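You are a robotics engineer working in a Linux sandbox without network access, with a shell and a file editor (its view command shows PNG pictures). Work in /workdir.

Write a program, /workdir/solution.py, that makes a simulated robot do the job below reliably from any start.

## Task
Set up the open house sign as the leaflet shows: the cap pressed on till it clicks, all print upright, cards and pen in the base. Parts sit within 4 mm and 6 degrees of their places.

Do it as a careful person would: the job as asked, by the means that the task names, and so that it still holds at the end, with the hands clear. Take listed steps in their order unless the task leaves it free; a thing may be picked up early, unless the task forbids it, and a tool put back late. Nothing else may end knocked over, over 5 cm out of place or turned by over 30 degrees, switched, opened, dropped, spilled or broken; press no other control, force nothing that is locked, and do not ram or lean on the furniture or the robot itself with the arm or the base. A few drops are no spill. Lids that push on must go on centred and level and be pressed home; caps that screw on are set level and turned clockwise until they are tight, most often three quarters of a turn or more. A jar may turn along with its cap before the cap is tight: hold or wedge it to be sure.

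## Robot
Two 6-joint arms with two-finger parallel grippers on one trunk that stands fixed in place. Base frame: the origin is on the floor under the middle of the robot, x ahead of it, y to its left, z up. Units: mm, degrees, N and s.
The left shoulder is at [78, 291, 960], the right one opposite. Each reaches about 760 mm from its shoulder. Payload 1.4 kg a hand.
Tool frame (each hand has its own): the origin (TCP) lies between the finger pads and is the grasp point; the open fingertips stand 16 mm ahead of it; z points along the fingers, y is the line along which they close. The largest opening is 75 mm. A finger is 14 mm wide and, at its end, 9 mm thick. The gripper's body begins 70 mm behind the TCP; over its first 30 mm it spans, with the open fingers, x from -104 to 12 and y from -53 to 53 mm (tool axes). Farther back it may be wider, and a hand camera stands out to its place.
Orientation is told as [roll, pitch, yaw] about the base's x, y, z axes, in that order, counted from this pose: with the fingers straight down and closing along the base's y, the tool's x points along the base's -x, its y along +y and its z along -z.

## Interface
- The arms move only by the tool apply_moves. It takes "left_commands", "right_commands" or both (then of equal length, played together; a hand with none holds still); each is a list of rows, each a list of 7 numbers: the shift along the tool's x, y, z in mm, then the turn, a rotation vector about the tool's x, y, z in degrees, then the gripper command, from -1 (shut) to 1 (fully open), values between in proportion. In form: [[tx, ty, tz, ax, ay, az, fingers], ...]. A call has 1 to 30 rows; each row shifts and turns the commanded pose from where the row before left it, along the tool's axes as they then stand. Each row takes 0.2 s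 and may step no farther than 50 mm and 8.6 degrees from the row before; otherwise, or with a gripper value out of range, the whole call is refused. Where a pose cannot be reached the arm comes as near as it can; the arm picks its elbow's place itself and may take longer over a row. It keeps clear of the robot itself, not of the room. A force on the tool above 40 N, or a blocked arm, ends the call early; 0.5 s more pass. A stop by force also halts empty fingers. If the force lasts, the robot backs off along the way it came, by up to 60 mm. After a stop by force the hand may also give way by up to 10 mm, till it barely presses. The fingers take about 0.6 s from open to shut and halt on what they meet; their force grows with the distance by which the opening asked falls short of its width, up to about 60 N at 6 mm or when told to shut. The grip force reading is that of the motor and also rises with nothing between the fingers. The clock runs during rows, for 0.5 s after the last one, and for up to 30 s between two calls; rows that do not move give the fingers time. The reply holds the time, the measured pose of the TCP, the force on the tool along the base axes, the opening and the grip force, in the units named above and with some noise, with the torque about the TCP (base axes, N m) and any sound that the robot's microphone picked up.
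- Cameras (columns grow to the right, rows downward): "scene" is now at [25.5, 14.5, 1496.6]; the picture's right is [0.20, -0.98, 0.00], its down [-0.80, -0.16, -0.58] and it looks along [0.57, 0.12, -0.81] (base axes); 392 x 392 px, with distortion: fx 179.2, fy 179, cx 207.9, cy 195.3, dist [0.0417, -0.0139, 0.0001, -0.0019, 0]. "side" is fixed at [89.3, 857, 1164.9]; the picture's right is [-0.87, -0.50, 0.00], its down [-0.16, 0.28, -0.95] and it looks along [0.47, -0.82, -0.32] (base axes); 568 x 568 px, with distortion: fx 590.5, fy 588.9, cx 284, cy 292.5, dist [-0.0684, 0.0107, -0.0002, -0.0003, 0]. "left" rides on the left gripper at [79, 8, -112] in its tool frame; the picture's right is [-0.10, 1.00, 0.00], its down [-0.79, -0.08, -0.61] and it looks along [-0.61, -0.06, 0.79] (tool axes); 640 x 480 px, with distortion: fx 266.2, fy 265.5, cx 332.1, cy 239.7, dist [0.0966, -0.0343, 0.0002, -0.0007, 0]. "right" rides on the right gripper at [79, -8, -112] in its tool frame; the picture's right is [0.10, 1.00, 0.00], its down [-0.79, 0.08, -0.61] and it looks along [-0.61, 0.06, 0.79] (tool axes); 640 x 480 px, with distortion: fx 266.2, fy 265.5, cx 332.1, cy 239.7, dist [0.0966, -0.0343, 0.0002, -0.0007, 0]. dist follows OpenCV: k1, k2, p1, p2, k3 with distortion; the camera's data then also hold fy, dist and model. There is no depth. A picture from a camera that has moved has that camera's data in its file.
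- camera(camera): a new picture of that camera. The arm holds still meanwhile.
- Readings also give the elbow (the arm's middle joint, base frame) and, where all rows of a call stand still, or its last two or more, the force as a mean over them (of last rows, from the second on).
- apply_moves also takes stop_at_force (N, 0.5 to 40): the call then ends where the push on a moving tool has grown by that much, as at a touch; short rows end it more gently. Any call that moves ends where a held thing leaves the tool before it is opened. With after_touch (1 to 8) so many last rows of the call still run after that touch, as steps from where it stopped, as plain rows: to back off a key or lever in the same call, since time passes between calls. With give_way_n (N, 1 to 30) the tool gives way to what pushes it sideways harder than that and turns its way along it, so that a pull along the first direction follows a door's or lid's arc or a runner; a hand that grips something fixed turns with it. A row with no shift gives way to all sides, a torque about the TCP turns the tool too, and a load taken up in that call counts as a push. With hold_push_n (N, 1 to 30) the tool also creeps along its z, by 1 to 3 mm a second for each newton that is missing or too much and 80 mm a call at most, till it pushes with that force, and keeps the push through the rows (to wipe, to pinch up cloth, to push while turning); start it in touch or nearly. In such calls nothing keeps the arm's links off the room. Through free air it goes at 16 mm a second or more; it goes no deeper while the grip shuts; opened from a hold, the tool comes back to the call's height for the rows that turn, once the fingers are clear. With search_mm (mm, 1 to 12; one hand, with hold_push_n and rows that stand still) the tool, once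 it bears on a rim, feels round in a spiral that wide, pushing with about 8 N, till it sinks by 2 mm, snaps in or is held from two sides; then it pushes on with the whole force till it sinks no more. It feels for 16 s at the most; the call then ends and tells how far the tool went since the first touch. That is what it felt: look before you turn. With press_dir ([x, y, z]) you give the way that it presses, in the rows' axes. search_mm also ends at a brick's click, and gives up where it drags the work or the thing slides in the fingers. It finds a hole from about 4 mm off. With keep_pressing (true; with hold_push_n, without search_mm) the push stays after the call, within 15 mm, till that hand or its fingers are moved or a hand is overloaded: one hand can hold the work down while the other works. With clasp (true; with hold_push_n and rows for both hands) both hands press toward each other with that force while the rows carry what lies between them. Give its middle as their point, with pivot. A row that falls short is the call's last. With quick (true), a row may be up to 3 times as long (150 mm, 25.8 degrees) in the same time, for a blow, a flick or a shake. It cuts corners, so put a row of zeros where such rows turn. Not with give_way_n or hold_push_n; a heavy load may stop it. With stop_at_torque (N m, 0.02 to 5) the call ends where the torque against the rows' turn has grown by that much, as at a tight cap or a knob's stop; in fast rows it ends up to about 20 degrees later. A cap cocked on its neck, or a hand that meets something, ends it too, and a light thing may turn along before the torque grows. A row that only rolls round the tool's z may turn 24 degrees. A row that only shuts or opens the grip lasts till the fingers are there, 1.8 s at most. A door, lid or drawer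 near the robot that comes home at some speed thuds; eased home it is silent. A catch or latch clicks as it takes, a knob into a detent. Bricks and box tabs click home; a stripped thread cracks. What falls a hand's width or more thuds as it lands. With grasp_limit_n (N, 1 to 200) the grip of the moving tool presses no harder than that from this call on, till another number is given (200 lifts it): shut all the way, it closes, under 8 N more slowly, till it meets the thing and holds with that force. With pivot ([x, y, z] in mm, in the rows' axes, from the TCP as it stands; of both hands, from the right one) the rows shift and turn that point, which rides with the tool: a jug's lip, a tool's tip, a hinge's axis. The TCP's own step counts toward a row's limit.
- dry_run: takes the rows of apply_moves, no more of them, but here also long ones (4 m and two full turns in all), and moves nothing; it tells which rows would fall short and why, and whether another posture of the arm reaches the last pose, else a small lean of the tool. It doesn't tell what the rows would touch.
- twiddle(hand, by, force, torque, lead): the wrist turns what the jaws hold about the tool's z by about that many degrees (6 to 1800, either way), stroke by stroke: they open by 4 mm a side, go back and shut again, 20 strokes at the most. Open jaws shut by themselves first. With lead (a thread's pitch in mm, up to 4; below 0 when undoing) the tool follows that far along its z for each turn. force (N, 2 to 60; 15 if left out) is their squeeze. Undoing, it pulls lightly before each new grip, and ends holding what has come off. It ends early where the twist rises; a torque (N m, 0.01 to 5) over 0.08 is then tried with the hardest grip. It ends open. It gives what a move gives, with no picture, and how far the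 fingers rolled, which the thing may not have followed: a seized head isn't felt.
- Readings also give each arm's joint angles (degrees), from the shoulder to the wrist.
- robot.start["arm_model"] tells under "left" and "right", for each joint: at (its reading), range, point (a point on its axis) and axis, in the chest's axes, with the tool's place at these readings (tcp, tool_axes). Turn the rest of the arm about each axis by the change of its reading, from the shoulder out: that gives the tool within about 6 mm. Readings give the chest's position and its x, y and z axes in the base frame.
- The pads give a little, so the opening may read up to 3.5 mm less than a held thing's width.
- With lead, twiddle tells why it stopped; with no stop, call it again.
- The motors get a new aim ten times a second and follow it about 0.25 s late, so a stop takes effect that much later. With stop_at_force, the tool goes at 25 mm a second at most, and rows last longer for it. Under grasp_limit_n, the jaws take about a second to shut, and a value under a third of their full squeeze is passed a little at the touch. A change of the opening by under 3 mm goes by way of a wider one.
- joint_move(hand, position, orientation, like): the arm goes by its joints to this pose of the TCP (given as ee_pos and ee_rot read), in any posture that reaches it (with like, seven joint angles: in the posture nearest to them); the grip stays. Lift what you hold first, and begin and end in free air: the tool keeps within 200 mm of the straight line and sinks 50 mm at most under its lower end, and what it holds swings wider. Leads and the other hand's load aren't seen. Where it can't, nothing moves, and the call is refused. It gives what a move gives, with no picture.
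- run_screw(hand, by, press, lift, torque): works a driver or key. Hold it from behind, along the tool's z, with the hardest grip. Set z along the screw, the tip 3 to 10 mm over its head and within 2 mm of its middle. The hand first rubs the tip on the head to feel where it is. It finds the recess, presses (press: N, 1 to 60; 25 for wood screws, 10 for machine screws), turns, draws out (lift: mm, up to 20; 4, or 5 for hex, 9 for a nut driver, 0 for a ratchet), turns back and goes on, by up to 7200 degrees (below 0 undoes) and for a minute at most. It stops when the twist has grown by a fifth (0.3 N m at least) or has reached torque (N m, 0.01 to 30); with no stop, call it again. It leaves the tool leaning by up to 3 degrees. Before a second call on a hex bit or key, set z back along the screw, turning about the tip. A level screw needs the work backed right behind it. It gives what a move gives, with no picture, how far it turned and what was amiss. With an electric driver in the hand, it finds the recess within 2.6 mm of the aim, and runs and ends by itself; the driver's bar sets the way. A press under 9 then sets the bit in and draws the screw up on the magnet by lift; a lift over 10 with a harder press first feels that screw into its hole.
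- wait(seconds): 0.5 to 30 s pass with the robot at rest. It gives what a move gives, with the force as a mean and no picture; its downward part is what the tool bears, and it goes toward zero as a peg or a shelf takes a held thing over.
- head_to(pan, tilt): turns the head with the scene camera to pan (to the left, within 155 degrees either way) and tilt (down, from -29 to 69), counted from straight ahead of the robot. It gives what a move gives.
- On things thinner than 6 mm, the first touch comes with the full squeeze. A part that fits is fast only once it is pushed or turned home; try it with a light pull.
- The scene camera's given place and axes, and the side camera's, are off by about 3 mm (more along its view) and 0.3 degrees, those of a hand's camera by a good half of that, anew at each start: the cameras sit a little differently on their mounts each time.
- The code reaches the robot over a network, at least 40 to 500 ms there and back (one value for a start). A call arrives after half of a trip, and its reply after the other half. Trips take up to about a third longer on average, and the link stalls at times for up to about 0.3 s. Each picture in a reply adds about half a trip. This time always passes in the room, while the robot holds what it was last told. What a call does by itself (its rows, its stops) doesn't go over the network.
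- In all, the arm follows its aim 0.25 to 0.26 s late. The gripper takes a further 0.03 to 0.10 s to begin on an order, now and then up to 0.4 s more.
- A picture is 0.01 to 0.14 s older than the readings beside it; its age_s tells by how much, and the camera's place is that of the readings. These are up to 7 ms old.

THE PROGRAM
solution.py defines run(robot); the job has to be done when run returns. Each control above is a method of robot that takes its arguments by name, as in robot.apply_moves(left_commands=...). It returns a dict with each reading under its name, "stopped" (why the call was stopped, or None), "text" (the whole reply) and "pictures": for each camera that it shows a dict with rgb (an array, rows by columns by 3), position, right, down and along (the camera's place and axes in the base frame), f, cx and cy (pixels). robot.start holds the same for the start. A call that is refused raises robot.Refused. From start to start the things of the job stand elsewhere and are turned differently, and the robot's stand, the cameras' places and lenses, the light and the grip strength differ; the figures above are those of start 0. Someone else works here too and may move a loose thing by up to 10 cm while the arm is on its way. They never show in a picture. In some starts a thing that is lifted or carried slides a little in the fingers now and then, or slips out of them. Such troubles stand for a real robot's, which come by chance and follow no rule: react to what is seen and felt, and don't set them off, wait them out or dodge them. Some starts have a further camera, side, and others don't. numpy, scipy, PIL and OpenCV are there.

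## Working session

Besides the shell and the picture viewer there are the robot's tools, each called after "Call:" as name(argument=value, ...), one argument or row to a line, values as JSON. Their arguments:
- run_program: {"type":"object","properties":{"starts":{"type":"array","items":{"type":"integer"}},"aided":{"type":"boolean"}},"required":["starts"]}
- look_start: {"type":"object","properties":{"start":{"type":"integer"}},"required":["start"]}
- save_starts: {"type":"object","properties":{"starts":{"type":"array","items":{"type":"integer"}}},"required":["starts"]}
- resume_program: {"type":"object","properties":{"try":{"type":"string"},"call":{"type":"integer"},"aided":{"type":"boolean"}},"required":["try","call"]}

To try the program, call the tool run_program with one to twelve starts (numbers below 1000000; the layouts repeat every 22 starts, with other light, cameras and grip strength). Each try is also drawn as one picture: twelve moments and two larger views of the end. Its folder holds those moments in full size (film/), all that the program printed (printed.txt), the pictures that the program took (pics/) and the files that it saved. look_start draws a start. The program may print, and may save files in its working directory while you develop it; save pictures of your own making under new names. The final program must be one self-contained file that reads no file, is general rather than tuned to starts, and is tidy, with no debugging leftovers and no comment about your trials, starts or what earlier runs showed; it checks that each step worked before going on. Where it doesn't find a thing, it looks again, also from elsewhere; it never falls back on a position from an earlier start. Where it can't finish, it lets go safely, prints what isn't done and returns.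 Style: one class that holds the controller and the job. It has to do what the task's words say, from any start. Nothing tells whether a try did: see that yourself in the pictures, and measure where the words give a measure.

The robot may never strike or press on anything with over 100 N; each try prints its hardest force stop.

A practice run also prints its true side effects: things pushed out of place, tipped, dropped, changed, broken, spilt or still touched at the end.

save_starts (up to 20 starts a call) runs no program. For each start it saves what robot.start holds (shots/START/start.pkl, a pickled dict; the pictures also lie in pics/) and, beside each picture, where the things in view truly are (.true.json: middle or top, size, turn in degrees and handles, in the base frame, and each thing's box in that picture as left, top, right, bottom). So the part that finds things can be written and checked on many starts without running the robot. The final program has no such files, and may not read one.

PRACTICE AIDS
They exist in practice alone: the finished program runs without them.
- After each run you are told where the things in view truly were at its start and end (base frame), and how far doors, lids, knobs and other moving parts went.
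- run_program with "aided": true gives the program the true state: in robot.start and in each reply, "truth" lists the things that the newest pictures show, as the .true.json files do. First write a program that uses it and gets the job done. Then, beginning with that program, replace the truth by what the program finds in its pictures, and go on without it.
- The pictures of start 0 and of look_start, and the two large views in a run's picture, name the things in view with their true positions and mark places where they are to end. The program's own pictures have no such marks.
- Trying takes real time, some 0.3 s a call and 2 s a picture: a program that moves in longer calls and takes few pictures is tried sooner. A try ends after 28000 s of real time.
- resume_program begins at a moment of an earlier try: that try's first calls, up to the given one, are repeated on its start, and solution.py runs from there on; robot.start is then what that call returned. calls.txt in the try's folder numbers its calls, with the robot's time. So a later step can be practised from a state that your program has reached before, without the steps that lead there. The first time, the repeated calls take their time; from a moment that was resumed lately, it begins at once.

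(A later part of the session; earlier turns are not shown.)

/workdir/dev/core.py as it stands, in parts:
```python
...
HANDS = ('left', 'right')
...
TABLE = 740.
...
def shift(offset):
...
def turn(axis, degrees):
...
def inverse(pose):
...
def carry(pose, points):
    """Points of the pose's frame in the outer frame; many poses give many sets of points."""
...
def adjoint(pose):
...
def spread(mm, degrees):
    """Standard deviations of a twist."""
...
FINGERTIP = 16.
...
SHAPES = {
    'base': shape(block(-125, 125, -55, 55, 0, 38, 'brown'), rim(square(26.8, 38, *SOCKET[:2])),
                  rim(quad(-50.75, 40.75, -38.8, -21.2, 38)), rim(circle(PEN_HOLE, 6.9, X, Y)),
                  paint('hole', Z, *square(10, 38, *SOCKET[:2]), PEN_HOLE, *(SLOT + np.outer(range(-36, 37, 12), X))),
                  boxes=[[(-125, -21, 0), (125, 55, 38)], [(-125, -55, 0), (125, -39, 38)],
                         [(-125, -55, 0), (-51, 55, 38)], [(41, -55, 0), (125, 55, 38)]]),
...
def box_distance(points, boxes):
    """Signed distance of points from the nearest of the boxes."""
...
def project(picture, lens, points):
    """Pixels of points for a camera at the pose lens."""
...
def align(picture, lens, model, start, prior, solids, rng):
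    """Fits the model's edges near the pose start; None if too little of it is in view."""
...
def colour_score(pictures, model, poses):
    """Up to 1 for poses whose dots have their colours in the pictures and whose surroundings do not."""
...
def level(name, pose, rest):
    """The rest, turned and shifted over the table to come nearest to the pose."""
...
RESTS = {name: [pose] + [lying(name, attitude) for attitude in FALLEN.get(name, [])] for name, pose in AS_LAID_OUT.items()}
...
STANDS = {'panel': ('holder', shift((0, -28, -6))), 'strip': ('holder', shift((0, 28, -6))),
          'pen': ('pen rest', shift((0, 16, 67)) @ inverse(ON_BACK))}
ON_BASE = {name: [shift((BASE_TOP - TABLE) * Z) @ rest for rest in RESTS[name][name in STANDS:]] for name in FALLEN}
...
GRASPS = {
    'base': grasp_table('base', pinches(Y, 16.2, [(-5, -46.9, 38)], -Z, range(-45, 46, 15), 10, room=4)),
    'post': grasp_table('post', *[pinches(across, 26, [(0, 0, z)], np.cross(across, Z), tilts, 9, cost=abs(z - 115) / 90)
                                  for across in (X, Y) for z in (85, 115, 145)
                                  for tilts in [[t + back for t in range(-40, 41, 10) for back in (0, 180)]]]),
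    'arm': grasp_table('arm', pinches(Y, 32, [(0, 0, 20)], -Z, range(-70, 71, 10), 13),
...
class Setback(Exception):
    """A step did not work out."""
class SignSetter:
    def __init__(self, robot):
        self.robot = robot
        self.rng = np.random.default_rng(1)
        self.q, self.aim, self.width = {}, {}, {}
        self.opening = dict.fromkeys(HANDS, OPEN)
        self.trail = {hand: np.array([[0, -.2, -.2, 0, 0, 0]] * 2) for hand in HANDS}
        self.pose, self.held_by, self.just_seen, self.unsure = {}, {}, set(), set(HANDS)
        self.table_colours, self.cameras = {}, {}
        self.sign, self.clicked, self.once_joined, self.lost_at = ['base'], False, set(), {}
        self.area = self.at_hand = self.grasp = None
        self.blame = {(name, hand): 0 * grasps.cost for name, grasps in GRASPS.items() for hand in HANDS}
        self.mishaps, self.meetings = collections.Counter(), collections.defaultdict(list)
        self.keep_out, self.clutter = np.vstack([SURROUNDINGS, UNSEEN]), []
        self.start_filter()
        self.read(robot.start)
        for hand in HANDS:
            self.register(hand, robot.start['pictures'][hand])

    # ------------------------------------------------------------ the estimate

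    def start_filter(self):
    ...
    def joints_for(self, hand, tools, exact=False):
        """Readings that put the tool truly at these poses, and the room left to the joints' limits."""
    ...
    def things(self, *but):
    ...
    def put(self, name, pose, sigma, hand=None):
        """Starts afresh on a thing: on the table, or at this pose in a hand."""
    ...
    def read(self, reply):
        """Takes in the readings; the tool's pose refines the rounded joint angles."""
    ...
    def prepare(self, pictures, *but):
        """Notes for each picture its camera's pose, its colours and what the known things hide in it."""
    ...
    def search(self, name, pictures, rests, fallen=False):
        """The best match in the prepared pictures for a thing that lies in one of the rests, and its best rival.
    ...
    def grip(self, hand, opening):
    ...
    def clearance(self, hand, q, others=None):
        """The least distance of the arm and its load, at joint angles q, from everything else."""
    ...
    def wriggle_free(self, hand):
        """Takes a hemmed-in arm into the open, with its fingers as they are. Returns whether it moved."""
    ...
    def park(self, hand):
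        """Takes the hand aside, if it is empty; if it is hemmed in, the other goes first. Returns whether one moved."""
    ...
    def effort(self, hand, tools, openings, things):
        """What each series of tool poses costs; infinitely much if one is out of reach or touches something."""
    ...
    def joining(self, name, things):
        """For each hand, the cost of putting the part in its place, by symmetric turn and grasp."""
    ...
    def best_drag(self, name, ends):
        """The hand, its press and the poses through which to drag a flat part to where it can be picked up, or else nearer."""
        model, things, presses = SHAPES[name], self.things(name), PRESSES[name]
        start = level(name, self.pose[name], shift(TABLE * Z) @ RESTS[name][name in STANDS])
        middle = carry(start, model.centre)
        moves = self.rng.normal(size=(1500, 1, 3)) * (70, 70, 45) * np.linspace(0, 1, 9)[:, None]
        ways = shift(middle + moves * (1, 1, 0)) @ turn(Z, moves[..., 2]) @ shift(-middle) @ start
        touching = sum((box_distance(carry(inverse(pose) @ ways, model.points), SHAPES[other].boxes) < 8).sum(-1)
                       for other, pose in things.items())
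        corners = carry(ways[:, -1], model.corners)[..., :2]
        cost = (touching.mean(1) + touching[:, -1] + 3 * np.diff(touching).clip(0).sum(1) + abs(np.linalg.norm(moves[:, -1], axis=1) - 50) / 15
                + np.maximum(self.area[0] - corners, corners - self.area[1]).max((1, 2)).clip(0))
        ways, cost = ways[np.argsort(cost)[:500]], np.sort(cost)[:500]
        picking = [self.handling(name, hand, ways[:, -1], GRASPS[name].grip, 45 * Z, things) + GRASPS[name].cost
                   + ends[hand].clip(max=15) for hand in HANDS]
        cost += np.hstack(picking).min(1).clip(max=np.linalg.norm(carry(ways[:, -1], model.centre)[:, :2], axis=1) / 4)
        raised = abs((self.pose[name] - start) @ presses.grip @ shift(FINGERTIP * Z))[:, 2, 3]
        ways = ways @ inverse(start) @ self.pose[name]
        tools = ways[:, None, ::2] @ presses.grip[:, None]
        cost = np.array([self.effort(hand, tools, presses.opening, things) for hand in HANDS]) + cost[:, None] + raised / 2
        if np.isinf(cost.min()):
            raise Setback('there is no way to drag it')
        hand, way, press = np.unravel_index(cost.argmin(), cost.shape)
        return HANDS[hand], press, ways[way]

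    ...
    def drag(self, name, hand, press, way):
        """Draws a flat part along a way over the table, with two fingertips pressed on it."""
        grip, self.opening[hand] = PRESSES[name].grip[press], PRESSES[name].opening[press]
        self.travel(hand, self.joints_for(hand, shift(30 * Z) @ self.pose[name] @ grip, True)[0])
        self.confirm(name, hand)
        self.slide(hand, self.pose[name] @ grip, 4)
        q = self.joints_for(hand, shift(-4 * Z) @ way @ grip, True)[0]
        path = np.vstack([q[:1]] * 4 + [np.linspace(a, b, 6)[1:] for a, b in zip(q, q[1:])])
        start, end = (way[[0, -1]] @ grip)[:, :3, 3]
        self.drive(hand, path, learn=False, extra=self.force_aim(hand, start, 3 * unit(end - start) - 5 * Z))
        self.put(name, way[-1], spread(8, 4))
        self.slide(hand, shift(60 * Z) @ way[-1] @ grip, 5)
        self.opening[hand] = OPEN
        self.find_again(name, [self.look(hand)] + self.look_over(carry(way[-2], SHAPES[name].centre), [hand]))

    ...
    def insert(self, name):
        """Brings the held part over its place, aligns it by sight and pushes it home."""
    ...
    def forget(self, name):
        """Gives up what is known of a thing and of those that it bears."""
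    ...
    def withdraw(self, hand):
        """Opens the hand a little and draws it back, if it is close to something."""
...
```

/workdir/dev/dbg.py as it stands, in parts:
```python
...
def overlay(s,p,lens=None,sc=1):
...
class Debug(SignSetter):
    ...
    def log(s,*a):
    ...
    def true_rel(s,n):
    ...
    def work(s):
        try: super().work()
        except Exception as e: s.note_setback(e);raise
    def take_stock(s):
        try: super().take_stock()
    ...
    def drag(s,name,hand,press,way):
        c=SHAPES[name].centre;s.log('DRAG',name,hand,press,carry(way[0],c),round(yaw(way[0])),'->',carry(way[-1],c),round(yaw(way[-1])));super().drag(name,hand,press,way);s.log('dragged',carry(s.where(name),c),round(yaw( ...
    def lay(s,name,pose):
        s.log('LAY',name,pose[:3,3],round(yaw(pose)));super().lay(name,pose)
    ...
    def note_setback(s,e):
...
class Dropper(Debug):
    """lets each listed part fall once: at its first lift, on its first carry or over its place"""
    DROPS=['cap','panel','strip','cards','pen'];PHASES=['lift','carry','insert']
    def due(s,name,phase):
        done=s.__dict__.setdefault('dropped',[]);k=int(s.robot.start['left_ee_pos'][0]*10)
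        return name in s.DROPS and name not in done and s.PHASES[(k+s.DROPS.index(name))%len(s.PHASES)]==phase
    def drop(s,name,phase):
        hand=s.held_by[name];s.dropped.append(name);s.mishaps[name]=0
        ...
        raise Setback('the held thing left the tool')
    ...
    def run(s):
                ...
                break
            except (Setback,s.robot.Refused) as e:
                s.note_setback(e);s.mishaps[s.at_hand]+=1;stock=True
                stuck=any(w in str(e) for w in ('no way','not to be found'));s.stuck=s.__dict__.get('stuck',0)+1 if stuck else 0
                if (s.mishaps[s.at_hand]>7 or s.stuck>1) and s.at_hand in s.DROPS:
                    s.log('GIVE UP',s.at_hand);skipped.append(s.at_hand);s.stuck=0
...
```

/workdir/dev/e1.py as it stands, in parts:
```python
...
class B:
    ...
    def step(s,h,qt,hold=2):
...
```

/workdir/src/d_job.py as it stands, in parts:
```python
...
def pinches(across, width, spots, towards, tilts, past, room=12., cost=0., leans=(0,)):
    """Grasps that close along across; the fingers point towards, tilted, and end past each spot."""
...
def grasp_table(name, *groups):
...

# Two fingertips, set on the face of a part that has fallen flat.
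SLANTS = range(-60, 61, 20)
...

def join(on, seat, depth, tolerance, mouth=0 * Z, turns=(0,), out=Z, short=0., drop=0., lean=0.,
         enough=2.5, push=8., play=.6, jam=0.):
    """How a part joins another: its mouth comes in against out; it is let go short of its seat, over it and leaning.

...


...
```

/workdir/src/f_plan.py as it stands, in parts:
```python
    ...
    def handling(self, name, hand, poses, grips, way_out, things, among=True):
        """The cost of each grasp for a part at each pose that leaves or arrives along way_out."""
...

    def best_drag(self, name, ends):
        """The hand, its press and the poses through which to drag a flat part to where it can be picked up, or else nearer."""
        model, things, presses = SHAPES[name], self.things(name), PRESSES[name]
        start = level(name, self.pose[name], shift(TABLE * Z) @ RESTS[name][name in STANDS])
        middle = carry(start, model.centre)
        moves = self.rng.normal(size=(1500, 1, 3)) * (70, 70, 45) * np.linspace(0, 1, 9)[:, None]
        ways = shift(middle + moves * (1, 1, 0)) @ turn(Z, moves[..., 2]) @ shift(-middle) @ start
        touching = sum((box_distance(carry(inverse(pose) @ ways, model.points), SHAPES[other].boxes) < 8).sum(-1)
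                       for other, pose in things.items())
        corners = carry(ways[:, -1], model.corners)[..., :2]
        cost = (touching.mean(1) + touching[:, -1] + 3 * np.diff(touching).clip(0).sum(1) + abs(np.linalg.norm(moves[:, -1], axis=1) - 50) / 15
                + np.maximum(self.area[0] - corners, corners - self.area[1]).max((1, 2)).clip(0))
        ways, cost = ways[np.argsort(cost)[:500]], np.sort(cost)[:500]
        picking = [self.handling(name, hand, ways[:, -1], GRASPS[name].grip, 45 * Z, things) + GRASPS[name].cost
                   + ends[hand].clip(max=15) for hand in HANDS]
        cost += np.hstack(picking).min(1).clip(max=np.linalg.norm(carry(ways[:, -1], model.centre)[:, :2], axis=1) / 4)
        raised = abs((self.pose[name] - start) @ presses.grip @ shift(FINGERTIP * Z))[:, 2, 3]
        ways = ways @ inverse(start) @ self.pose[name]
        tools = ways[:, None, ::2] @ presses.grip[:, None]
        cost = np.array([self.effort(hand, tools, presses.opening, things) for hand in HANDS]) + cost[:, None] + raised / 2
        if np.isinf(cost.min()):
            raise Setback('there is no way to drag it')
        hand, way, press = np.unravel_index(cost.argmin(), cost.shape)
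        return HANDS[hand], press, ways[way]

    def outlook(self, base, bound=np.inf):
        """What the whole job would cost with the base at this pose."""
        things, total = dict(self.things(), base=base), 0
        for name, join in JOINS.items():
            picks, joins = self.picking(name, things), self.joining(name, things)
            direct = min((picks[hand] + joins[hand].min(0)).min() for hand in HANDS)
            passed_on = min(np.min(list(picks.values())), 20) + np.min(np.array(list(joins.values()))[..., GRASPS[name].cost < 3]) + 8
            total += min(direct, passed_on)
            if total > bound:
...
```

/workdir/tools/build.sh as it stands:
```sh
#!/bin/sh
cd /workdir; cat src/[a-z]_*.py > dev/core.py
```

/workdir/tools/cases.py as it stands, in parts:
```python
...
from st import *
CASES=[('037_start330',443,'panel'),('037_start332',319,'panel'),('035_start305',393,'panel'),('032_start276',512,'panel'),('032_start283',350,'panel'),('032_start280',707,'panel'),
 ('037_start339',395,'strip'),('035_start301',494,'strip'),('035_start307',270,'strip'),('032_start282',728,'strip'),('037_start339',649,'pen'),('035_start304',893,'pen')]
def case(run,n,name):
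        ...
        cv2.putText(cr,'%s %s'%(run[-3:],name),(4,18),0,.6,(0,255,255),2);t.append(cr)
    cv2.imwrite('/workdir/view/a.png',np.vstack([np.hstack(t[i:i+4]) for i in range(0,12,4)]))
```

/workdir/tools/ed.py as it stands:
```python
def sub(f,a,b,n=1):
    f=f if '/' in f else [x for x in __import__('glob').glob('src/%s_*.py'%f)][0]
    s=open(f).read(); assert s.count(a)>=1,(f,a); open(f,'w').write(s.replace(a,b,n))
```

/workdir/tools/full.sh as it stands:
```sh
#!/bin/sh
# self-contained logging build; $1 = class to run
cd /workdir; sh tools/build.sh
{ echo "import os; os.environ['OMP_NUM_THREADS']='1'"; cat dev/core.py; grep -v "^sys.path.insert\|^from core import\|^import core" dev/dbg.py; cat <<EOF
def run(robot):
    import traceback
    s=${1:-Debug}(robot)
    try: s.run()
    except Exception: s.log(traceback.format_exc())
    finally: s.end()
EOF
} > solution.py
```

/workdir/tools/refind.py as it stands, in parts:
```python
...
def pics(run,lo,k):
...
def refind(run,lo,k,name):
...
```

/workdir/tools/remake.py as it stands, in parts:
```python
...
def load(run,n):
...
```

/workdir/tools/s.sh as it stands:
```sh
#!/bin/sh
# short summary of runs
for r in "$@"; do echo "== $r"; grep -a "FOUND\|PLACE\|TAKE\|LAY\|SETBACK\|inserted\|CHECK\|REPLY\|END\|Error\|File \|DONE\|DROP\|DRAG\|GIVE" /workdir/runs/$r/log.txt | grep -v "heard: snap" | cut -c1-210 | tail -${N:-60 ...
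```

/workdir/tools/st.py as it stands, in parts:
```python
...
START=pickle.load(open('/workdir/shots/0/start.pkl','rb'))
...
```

```bash
cd /workdir; python3 - <<'E'
import sys;sys.path.insert(0,'tools')
from ed import sub
s=open('src/d_job.py').read()
a=s.index('# Two fingertips');b=s.index('def join(')
s=s[:a]+'''
def presses(name, opening, across, spots):
    """Two fingertips, set just over these spots (x and z) of the face of a part that has fallen flat."""
    face = SHAPES[name].boxes[0, 0, 1]
    return pinches(across, opening, [(x, face - 3.5, z) for x, z in spots], Y, range(-60, 61, 15), 0, room=0)


PRESSES = {'panel': grasp_table('panel', presses('panel', 60, X, [(0, 15), (0, 52), (0, 90), (-45, 15), (45, 15)]),
                                presses('panel', 60, Z, [(-65, 52), (0, 52), (65, 52)])),
           'strip': grasp_table('strip', presses('strip', 45, X, [(-40, 21), (0, 21), (40, 21)]),
                                presses('strip', 12, Z, [(-55, 21), (0, 21), (55, 21)])),
           'cards': grasp_table('cards', presses('cards', 45, X, [(0, 25)]), presses('cards', 20, Z, [(0, 25)]))}


'''+s[b:]
open('src/d_job.py','w').write(s)
sub('g',"q = self.joints_for(hand, shift(-4 * Z) @ way @ grip, True)[0]","q = self.joints_for(hand, shift(-5 * Z) @ way @ grip, True)[0]")
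sub('f',"+ cost[:, None] + raised / 2","+ cost[:, None] + raised / 2 + slant")
sub('f',"""        ways = ways @ inverse(start) @ self.pose[name]
""","""        slant = 6 * (1 - presses.grip[:, 1, 2])
        ways = ways @ inverse(start) @ self.pose[name]
""")
E
sh tools/build.sh; cat > /tmp/t.py <<'E'
import sys;sys.path.insert(0,'/workdir/tools')
from cases import *
print({k:len(v.grip) for k,v in PRESSES.items()})
for k in ('330','305','283'):
    s=SignSetter(Record(start=START));s.__dict__.update(pickle.load(open('/tmp/case_%s.pkl'%k,'rb')));name='panel'
    G=PRESSES[name];T=s.pose[name]@G.grip;th=s.things(name)
    print(k,[np.isfinite(s.effort(h,T[:,None],G.opening,th)).sum() for h in HANDS])
    ends={h:c.min(0) for h,c in s.joining(name,s.things(name)).items()};t=time.time()
    try:
        h,p,way=s.best_drag(name,ends);c=SHAPES[name].centre;print('   drag',h,p,carry(way[0],c),'->',carry(way[-1],c),round(yaw(way[-1]@inverse(way[0]))),'fingers',(way[0]@PRESSES[name].grip[p])[:3,2].round(2).tolist(),'%.0fs'%(time.time()-t))
    except (Setback,KeyError) as e: print('   ',e)
import resource;print('rss',resource.getrusage(0).ru_maxrss/1024)
E
python3 /tmp/t.py
```

```text
{'panel': 117, 'strip': 92, 'cards': 32}
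330 [np.int64(6), np.int64(6)]
   drag left 59 [605.  115.6 781.1] -> [529.4 266.7 781.1] 14 fingers [0.74, 0.45, -0.5] 11s
305 [np.int64(0), np.int64(7)]
   drag right 11 [638.6  26.6 772.6] -> [442.   10.6 772.6] 40 fingers [0.44, 0.43, -0.79] 8s
283 [np.int64(0), np.int64(7)]
   drag right 29 [683.6 -56.9 754.1] -> [ 630.4 -200.5  754.1] -25 fingers [0.72, 0.16, -0.67] 4s
rss 280.890625
```

```bash
cd /workdir; python3 - <<'E'
s=open('src/f_plan.py').read()
a=s.index('    def best_drag');b=s.index('    def outlook')
s=s[:a]+'''    def best_drag(self, name, ends):
        """The hand, its press and the poses through which to drag a flat part to where it can be picked up, or else nearer."""
        model, things, presses = SHAPES[name], self.things(name), PRESSES[name]
        (left, _, bottom), (right, _, top) = model.boxes[0]
        plate = np.mgrid[left:right:9j, :1, bottom:top:6j].reshape(3, -1).T

        def touches(poses, margin):
            return sum((box_distance(carry(inverse(pose) @ poses, plate), SHAPES[other].boxes) < margin).sum(-1)
                       for other, pose in things.items())

        flat = level(name, self.pose[name], shift(TABLE * Z) @ RESTS[name][name in STANDS])
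        middle = carry(flat, model.centre)
        moves = self.rng.normal(size=(1500, 1, 3)) * (70, 70, 45) * np.linspace(0, 1, 9)[:, None]
        slides = shift(middle + moves * (1, 1, 0)) @ turn(Z, moves[..., 2]) @ shift(-middle)
        ways, lands = slides @ self.pose[name], slides[:, -1] @ flat
        corners = carry(lands, model.corners)[..., :2]
        cost = (touches(lands, 8) + 4 * np.diff(touches(ways, 1)).clip(0).sum(1)
                + abs(np.linalg.norm(moves[:, -1], axis=1) - 50) / 15
                + np.maximum(self.area[0] - corners, corners - self.area[1]).max((1, 2)).clip(0))
        ways, lands, cost = [each[np.argsort(cost)[:500]] for each in (ways, lands, cost)]
        picking = [self.handling(name, hand, lands, GRASPS[name].grip, 45 * Z, things) + GRASPS[name].cost
                   + ends[hand].clip(max=15) for hand in HANDS]
        cost += np.hstack(picking).min(1).clip(max=np.linalg.norm(carry(lands, model.centre)[:, :2], axis=1) / 12)
        raised = abs((self.pose[name] - flat) @ presses.grip @ shift(FINGERTIP * Z))[:, 2, 3]
        tools = ways[:, None, ::2] @ presses.grip[:, None]
        cost = np.array([self.effort(hand, tools, presses.opening, things) for hand in HANDS]) + cost[:, None]
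        cost += raised / 2 + 6 * (1 - presses.grip[:, 1, 2])
        if np.isinf(cost.min()):
            raise Setback('there is no way to drag it')
        hand, way, press = np.unravel_index(cost.argmin(), cost.shape)
        return HANDS[hand], press, ways[way]

'''+s[b:]
open('src/f_plan.py','w').write(s)
E
sh tools/build.sh; cat > /tmp/t.py <<'E'
import sys;sys.path.insert(0,'/workdir/tools')
from cases import *
def draw(s,name,way,T):
    im=np.full((420,420,3),255,np.uint8)
    def px(P): return np.int32(np.c_[210-(P[:,1]-c0[1])*.6,210-(P[:,0]-c0[0])*.6])
    c0=carry(s.pose[name],SHAPES[name].centre)
    def box(n,M,col):
        for b in SHAPES[n].boxes:
            cv2.polylines(im,[cv2.convexHull(px(carry(M,np.array(list(itertools.product(*b.T))))))],True,col,1)
    for n,M in s.things(name).items():
        if n!='leaflet': box(n,M,(0,0,0))
    box(name,way[0],(255,0,0));box(name,way[-1],(0,0,255))
    cv2.polylines(im,[px((way@T)[:,:3,3])],False,(0,150,0),2);return im
t=[]
for k in ('330','305','283','276','280','s330'):
    s=SignSetter(Record(start=START));name='panel'
    if k in('276','280'):
        from refind import refind
        s=refind('032_start'+k,{'276':490,'280':331}[k],9,name)[0]
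    elif k=='s330': name='strip';s=case('037_start330',443,'panel');s.forget('panel');s.put('strip',shift((486,-229,TABLE))@turn(Z,109)@shift(-21*Y)@RESTS['strip'][1],0)
    else: s.__dict__.update(pickle.load(open('/tmp/case_%s.pkl'%k,'rb')))
    ends={h:c.min(0) for h,c in s.joining(name,s.things(name)).items()};t0=time.time()
    try:
        h,p,way=s.best_drag(name,ends);c=SHAPES[name].centre;print(k,'drag',h,p,carry(way[0],c),'->',carry(way[-1],c),round(yaw(way[-1]@inverse(way[0]))),'fingers',(way[0]@PRESSES[name].grip[p])[:3,2].round(2).tolist(),'%.0fs'%(time.time()-t0))
        t.append(draw(s,name,way,PRESSES[name].grip[p]))
    except (Setback,KeyError) as e: print('   ',e);t.append(np.zeros((420,420,3),np.uint8))
cv2.imwrite('/workdir/view/a.png',np.vstack([np.hstack(t[:3]),np.hstack(t[3:])]))
E
python3 /tmp/t.py
```

```text
330 drag right 13 [605.  115.6 781.1] -> [454.3  17.6 781.1] 52 fingers [0.6, 0.37, -0.71] 12s
305 drag right 11 [638.6  26.6 772.6] -> [453.8  22.9 772.6] 25 fingers [0.44, 0.43, -0.79] 8s
283 drag right 29 [683.6 -56.9 754.1] -> [ 630.4 -200.5  754.1] -25 fingers [0.72, 0.16, -0.67] 5s
032_start276 panel 0.30 rival 0.00 quality 0.89 [ 571.6 -194.6  743.7] up [0.03, -1.0, 0.01] 8s
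276 drag right 24 [ 571.6 -194.6  743.7] -> [ 514.9 -143.6  743.7] -53 fingers [0.24, -0.12, -0.96] 17s
032_start280 panel 0.20p rival 0.04 quality 0.82 [569.4  12.8 763.3] up [-0.03, -0.99, 0.13] 10s
280 drag right 54 [569.4  12.8 763.3] -> [477.8  21.7 763.3] 51 fingers [0.24, 0.3, -0.93] 11s
s330 drag right 70 [ 486. -229.  742.] -> [ 434.2 -236.5  742. ] 41 fingers [-0.0, -0.0, -1.0] 21s
```

View /workdir/view/a.png

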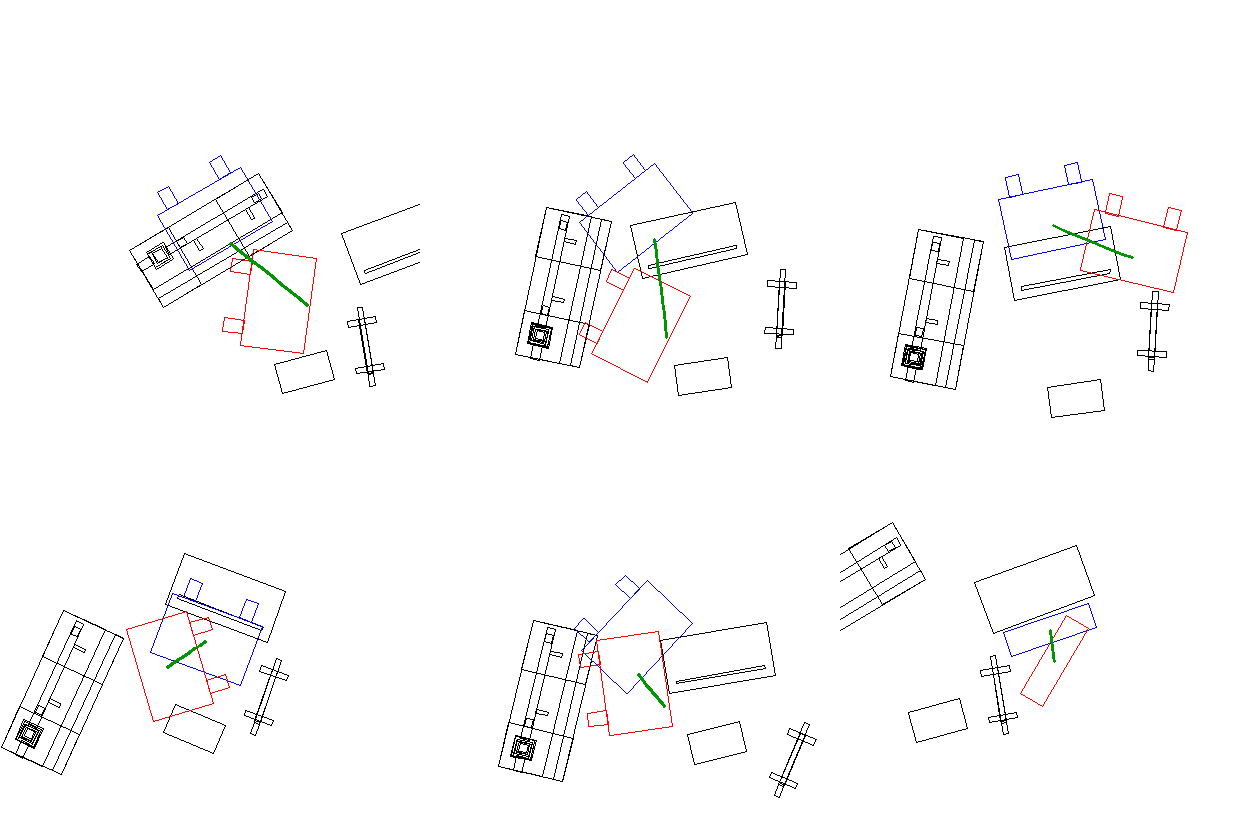

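```bash
cd /workdir; cat > /tmp/t.py <<'E'
import sys;sys.path.insert(0,'/workdir/tools')
from refind import *
import core
s,P,N=pics('032_start276',490,9);name='panel';s.once_joined=set();s.lost_at={};s.forget(name);print(N)
s.prepare(P,name,'holder');m,r=s.search(name,P,RESTS[name]+ON_BASE[name],True);M=SHAPES[name]
F=m.pose@shift((0,0,104.5))@turn(Y,180)
t=[]
for pose in (m.pose,F):
    print('colour',colour_score(P,M,pose[None]),carry(pose,M.centre))
    for p in P:
        root=adjoint(inverse(pose)@shift(carry(pose,M.centre)))*spread(4,4)
        f=align(p,p['lens'],M,pose,root@root.T,p['solids'],s.rng)
        if f: print('  ',p['camera'],'%.2f'%f.quality,f.count,carry(f.pose,M.centre),f.pose[2,:3].round(2).tolist(),'%.2f'%colour_score([p],M,f.pose[None])[0])
        if f and f.count>60 and len(t)<(3 if pose is m.pose else 6):
            s.pose[name]=f.pose;im=np.ascontiguousarray(overlay(s,p,p['lens'])[::-1,::-1]);c=carry(m.pose,(0,0,52));px=project(p,p['lens'],c);R=int(130*266/np.linalg.norm(p['lens'][:3,3]-c))
            t.append(cv2.resize(cv2.getRectSubPix(im,(2*R,2*R),tuple(map(float,px))),(400,400),interpolation=cv2.INTER_CUBIC))
while len(t)<6:t.append(t[0]*0)
cv2.imwrite('/workdir/view/a.png',np.vstack([np.hstack(t[:3]),np.hstack(t[3:])]))
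E
python3 /tmp/t.py
```

```text
[495, 498, 500, 502, 505, 507, 509, 512]
colour [0.2] [ 568.3 -195.5  744.7]
   left 0.93 14 [ 565.4 -202.8  747.9] [0.02, -1.0, 0.06] 0.02
   right 0.85 38 [ 571.  -194.5  745.3] [0.04, -1.0, -0.01] -0.00
   right 0.95 48 [ 568.3 -195.2  745.5] [0.04, -1.0, 0.02] -0.00
   right 0.95 20 [ 564.2 -201.9  746.4] [-0.04, -1.0, 0.03] 0.00
colour [0.2] [ 536.8 -184.   744.3]
   left 0.60 20 [ 531.6 -189.6  745.8] [-0.02, -1.0, -0.09] 0.18
   right 0.65 91 [ 532.7 -182.5  744.2] [-0.04, -0.99, -0.11] 0.34
   right 0.54 114 [ 529.8 -184.2  746.2] [-0.01, -0.99, -0.11] 0.37
   right 0.77 44 [ 530.2 -186.1  745.2] [-0.04, -0.99, -0.09] 0.24
   right 0.74 18 [ 532.1 -187.4  743.2] [-0.05, -1.0, -0.06] 0.21
```

View /workdir/view/a.png

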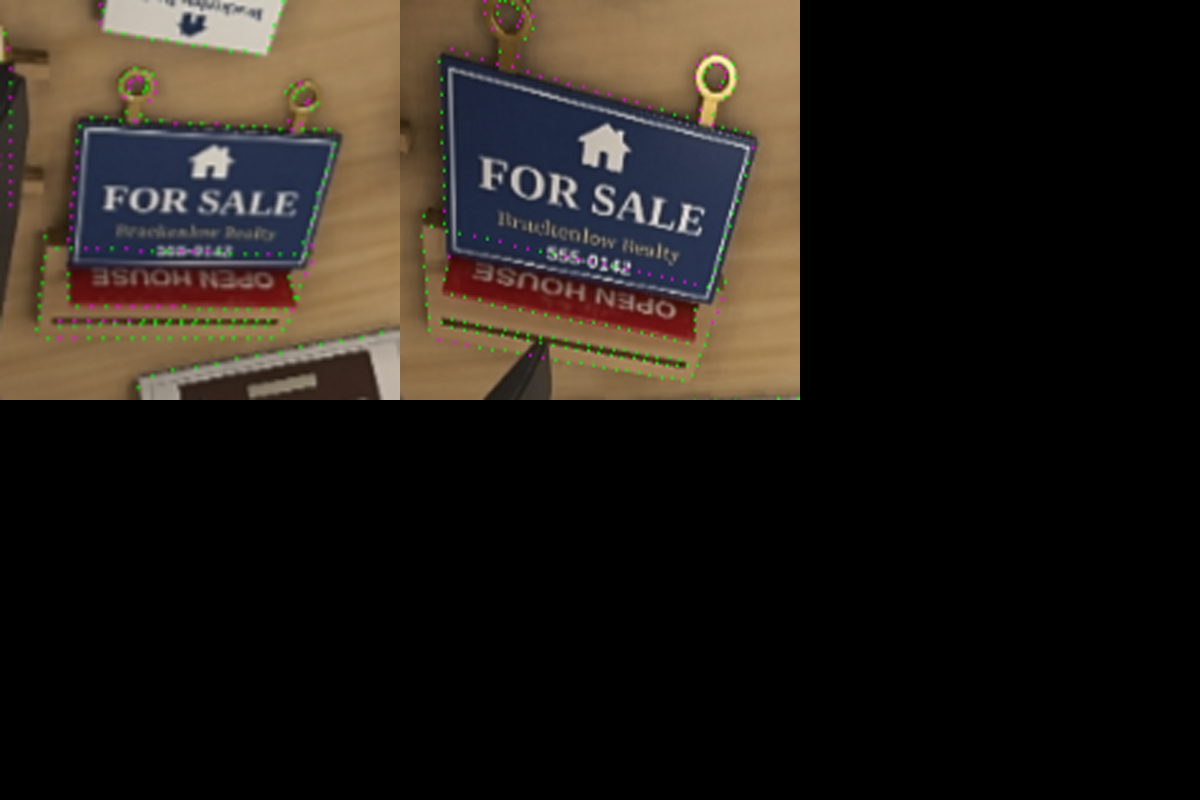

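```bash
cd /workdir; python3 - <<'E'
import sys;sys.path.insert(0,'tools')
from ed import sub
sub('h','''        for hand in HANDS:
            with contextlib.suppress(Setback, self.robot.Refused):
                self.withdraw(hand)
                self.park(hand)
''','''        for step, hand in itertools.product((self.withdraw, self.park), HANDS):
            with contextlib.suppress(Setback, self.robot.Refused):
                step(hand)
''')
s=open('dev/dbg.py').read()
def rep(a,b):
    global s
    assert a in s,a
    s=s.replace(a,b)
rep("DROPS=['cap','panel','strip','cards','pen']","DROPS=['panel','strip','pen']")
rep("if (s.mishaps[s.at_hand]>7 or s.stuck>1)","if (s.mishaps[s.at_hand]>6 or s.stuck>2 or s.stuck>1 and 'found' in str(e))")
rep("            except (Setback,s.robot.Refused) as e:\n                s.note_setback(e);s.mishaps[s.at_hand]+=1;stock","            except Exception as e:\n                s.note_setback(e);s.mishaps[s.at_hand]+=1;stock")
rep("    def lay(s,name,pose):","""    def wriggle_free(s,hand):
        g=s.clearance(hand,s.q[hand]);r=super().wriggle_free(hand);s.log('WRIGGLE',hand,r,'%.0f -> %.0f'%(g,s.clearance(hand,s.q[hand])));return r
    def shows_in_place(s,name):
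        n=s.robot.n;r=super().shows_in_place(name)
        if s.robot.n>n: s.log('INPLACE',name,r,name in s.sign,s.true_rel(name))
        return r
    def lay(s,name,pose):""")
rep("s.log('DRAG',name,hand,press,","s.log('DRAG',name,hand,press,(way[0]@PRESSES[name].grip[press])[:3,2],")
open('dev/dbg.py','w').write(s)
E
sed -i 's/GIVE"/GIVE\\|WRIGGLE\\|INPLACE\\|dragged"/' tools/s.sh; sh tools/full.sh Dropper; python3 -c "import solution"
```

```text
(no output)
```

Call:
run_program(
  starts=[358,359,360,361,362,363],
  aided=true,
)

```text
start 358: the program ran to its end; ended at 2419 s after 812 calls; force stops 0; side effects: none; picture: runs/039_start358/film.png
truly, at the start (base frame, mm): sign base middle [555.0, 35.0, 759.0], turned 57.0 degrees; sign post middle [527.0, 226.0, 753.0], turned -96.0 degrees; sign arm middle [559.0, 299.0, 763.0], turned 3.0 degrees; sign panel middle [624.0, -213.0, 815.0], turned -96.0 degrees; open house strip middle [569.0, -207.0, 767.0], turned -96.0 degrees; business card pack middle [375.0, -55.0, 748.0], turned -96.0 degrees; pen middle [457.0, -296.0, 756.0], turned -109.0 degrees; post cap middle [373.0, 320.0, 758.0], turned 16.0 degrees; pen rest middle [457.0, -296.0, 747.0], turned -109.0 degrees
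truly, at the end (base frame, mm): sign base middle [475.0, 97.0, 759.0], turned -14.0 degrees; sign post middle [395.0, 140.0, 873.0], turned -104.0 degrees; sign arm middle [475.0, 114.0, 966.0], turned -14.0 degrees; sign panel middle [504.0, 103.0, 893.0], turned -14.0 degrees; open house strip middle [509.0, 111.0, 987.0], turned 166.0 degrees; business card pack middle [463.0, 70.0, 789.0], turned -14.0 degrees; pen middle [496.0, -230.0, 755.0], turned 78.0 degrees; post cap middle [397.0, 140.0, 1002.0], turned 75.0 degrees; silk gladiolus middle [474.0, 525.0, 776.0], turned -90.0 degrees; silk gladiolus middle [474.0, 600.0, 776.0], turned -90.0 degrees; stem rest middle [466.0, 600.0, 759.0], turned -90.0 degrees; silk gladiolus middle [474.0, 675.0, 776.0], turned -90.0 degrees; pen rest middle [458.0, -295.0, 747.0], turned -109.0 degrees
truly, parts that move: chandelier switch turns from -24 (shut) to 24 (open) degrees: 24 at the start, 24 to 24 on the way, 24 at the end
Not in place: pen.

start 359: the program ran to its end; ended at 2611 s after 862 calls; force stops 0; side effects: none; picture: runs/039_start359/film.png
truly, at the start (base frame, mm): sign base middle [414.0, 217.0, 759.0], turned 54.0 degrees; sign post middle [445.0, 390.0, 753.0], turned -94.0 degrees; sign arm middle [449.0, 471.0, 763.0], turned -6.0 degrees; sign panel middle [649.0, 13.0, 815.0], turned -82.0 degrees; open house strip middle [594.0, 5.0, 767.0], turned -82.0 degrees; business card pack middle [504.0, -53.0, 748.0], turned -96.0 degrees; pen middle [444.0, -180.0, 756.0], turned -101.0 degrees; post cap middle [390.0, 573.0, 758.0], turned -93.0 degrees; pen rest middle [444.0, -180.0, 747.0], turned -101.0 degrees
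truly, at the end (base frame, mm): sign base middle [367.0, 147.0, 759.0], turned -74.0 degrees; sign post middle [363.0, 238.0, 873.0], turned -164.0 degrees; sign arm middle [381.0, 156.0, 966.0], turned -74.0 degrees; sign panel middle [387.0, 126.0, 893.0], turned -74.0 degrees; open house strip middle [445.0, 138.0, 767.0], turned -74.0 degrees; business card pack middle [337.0, 144.0, 789.0], turned -74.0 degrees; pen middle [364.0, 45.0, 812.0], turned -105.0 degrees; post cap middle [363.0, 236.0, 1002.0], turned -163.0 degrees; silk gladiolus middle [474.0, 675.0, 776.0], turned -90.0 degrees; silk gladiolus middle [474.0, 750.0, 776.0], turned -90.0 degrees; stem rest middle [466.0, 750.0, 759.0], turned -90.0 degrees
truly, parts that move: chandelier switch turns from -24 (shut) to 24 (open) degrees: 24 at the start, 24 to 24 on the way, 24 at the end
Not in place: strip, pen.

start 360: the program ran to its end; ended at 1663 s after 672 calls; force stops 0; side effects: none; picture: runs/039_start360/film.png
truly, at the start (base frame, mm): sign base middle [463.0, 206.0, 759.0], turned -152.0 degrees; sign post middle [433.0, 368.0, 753.0], turned -84.0 degrees; sign arm middle [542.0, 443.0, 763.0], turned 2.0 degrees; sign panel middle [576.0, -27.0, 815.0], turned -68.0 degrees; open house strip middle [524.0, -48.0, 767.0], turned -68.0 degrees; business card pack middle [376.0, 24.0, 748.0], turned -92.0 degrees; pen middle [346.0, -147.0, 756.0], turned -122.0 degrees; post cap middle [345.0, 514.0, 758.0], turned 39.0 degrees; pen rest middle [346.0, -147.0, 747.0], turned -122.0 degrees
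truly, at the end (base frame, mm): sign base middle [520.0, 212.0, 759.0], turned -34.0 degrees; sign post middle [459.0, 279.0, 873.0], turned -124.0 degrees; sign arm middle [525.0, 228.0, 966.0], turned -34.0 degrees; sign panel middle [549.0, 209.0, 893.0], turned -34.0 degrees; open house strip middle [556.0, 215.0, 987.0], turned -34.0 degrees; business card pack middle [500.0, 190.0, 789.0], turned -34.0 degrees; pen middle [587.0, 132.0, 812.0], turned -44.0 degrees; post cap middle [460.0, 278.0, 1002.0], turned 57.0 degrees; silk gladiolus middle [474.0, 675.0, 776.0], turned -90.0 degrees; silk gladiolus middle [474.0, 750.0, 776.0], turned -90.0 degrees; stem rest middle [466.0, 750.0, 759.0], turned -90.0 degrees
truly, parts that move: chandelier switch turns from -24 (shut) to 24 (open) degrees: 24 at the start, 24 to 24 on the way, 24 at the end
Not in place: pen.

start 361: the program ran to its end; ended at 1509 s after 612 calls; force stops 0; side effects: none; picture: runs/039_start361/film.png
truly, at the start (base frame, mm): sign base middle [506.0, 53.0, 759.0], turned 111.0 degrees; sign post middle [598.0, 226.0, 753.0], turned -91.0 degrees; sign arm middle [545.0, 308.0, 763.0], turned 11.0 degrees; sign panel middle [662.0, -213.0, 815.0], turned -90.0 degrees; open house strip middle [606.0, -212.0, 767.0], turned -90.0 degrees; business card pack middle [466.0, -186.0, 748.0], turned -108.0 degrees; pen middle [502.0, -300.0, 756.0], turned -77.0 degrees; post cap middle [444.0, 430.0, 758.0], turned 164.0 degrees; pen rest middle [502.0, -300.0, 747.0], turned -77.0 degrees
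truly, at the end (base frame, mm): sign base middle [536.0, 83.0, 759.0], turned -22.0 degrees; sign post middle [462.0, 136.0, 873.0], turned -112.0 degrees; sign arm middle [538.0, 100.0, 966.0], turned -22.0 degrees; sign panel middle [564.0, 77.0, 895.0], turned -29.0 degrees; open house strip middle [571.0, 93.0, 987.0], turned -22.0 degrees; business card pack middle [520.0, 58.0, 789.0], turned -22.0 degrees; pen middle [620.0, 20.0, 812.0], turned 54.0 degrees; post cap middle [464.0, 135.0, 1002.0], turned 158.0 degrees; silk gladiolus middle [574.0, 525.0, 776.0], turned -90.0 degrees; stem rest middle [566.0, 600.0, 759.0], turned -90.0 degrees; silk gladiolus middle [574.0, 600.0, 776.0], turned -90.0 degrees; pen rest middle [501.0, -298.0, 747.0], turned -76.0 degrees; silk gladiolus middle [574.0, 675.0, 776.0], turned -90.0 degrees
Not in place: pen.

start 362: the program ran to its end; ended at 1474 s after 627 calls; force stops 0; side effects: none; picture: runs/039_start362/film.png
truly, at the start (base frame, mm): sign base middle [513.0, 95.0, 759.0], turned -93.0 degrees; sign post middle [514.0, 323.0, 753.0], turned -77.0 degrees; sign arm middle [313.0, 281.0, 763.0], turned -87.0 degrees; sign panel middle [581.0, -220.0, 815.0], turned -105.0 degrees; open house strip middle [526.0, -206.0, 767.0], turned -105.0 degrees; business card pack middle [337.0, -18.0, 748.0], turned -65.0 degrees; pen middle [351.0, -165.0, 756.0], turned -121.0 degrees; post cap middle [421.0, 484.0, 758.0], turned 105.0 degrees; pen rest middle [351.0, -165.0, 747.0], turned -121.0 degrees; slotted holder middle [553.0, -213.0, 749.0], turned -105.0 degrees; silk gladiolus middle [474.0, 575.0, 776.0], turned -90.0 degrees
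truly, at the end (base frame, mm): sign base middle [476.0, 64.0, 759.0], turned -28.0 degrees; sign post middle [409.0, 125.0, 873.0], turned -118.0 degrees; sign arm middle [480.0, 81.0, 966.0], turned -28.0 degrees; sign panel middle [506.0, 63.0, 893.0], turned 152.0 degrees; open house strip middle [513.0, 70.0, 987.0], turned -28.0 degrees; business card pack middle [458.0, 41.0, 789.0], turned -28.0 degrees; pen middle [551.0, -9.0, 812.0], turned -36.0 degrees; post cap middle [411.0, 124.0, 1002.0], turned 62.0 degrees; silk gladiolus middle [474.0, 575.0, 776.0], turned -90.0 degrees; silk gladiolus middle [474.0, 650.0, 776.0], turned -90.0 degrees; stem rest middle [466.0, 650.0, 759.0], turned -90.0 degrees; silk gladiolus middle [474.0, 725.0, 776.0], turned -90.0 degrees
truly, parts that move: chandelier switch turns from -24 (shut) to 24 (open) degrees: 24 at the start, 24 to 24 on the way, 24 at the end
Not in place: pen.

start 363: the program ran to its end; ended at 1647 s after 736 calls; force stops 0; side effects: none; picture: runs/039_start363/film.png
truly, at the start (base frame, mm): sign base middle [433.0, 212.0, 759.0], turned -147.0 degrees; sign post middle [423.0, 362.0, 753.0], turned -90.0 degrees; sign arm middle [504.0, 454.0, 763.0], turned 0.0 degrees; sign panel middle [607.0, -24.0, 815.0], turned -88.0 degrees; open house strip middle [551.0, -26.0, 767.0], turned -88.0 degrees; business card pack middle [414.0, -20.0, 748.0], turned -126.0 degrees; pen middle [391.0, -164.0, 756.0], turned -69.0 degrees; post cap middle [479.0, 600.0, 758.0], turned -81.0 degrees; pen rest middle [391.0, -164.0, 747.0], turned -69.0 degrees; silk gladiolus middle [474.0, 675.0, 776.0], turned -90.0 degrees
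truly, at the end (base frame, mm): sign base middle [432.0, 212.0, 759.0], turned -147.0 degrees; sign post middle [519.0, 242.0, 873.0], turned -147.0 degrees; sign arm middle [445.0, 201.0, 966.0], turned -147.0 degrees; sign panel middle [417.0, 186.0, 893.0], turned -147.0 degrees; open house strip middle [508.0, -103.0, 742.0], turned 115.0 degrees; business card pack middle [421.0, 240.0, 789.0], turned -147.0 degrees; pen middle [330.0, 181.0, 812.0], turned -38.0 degrees; post cap middle [517.0, 241.0, 1002.0], turned -56.0 degrees; silk gladiolus middle [478.0, 677.0, 777.0], turned -90.0 degrees; silk gladiolus middle [475.0, 750.0, 776.0], turned -90.0 degrees; stem rest middle [467.0, 750.0, 759.0], turned -90.0 degrees
truly, parts that move: chandelier switch turns from -24 (shut) to 24 (open) degrees: 24 at the start, 24 to 24 on the way, 24 at the end
Not in place: strip, pen.
```

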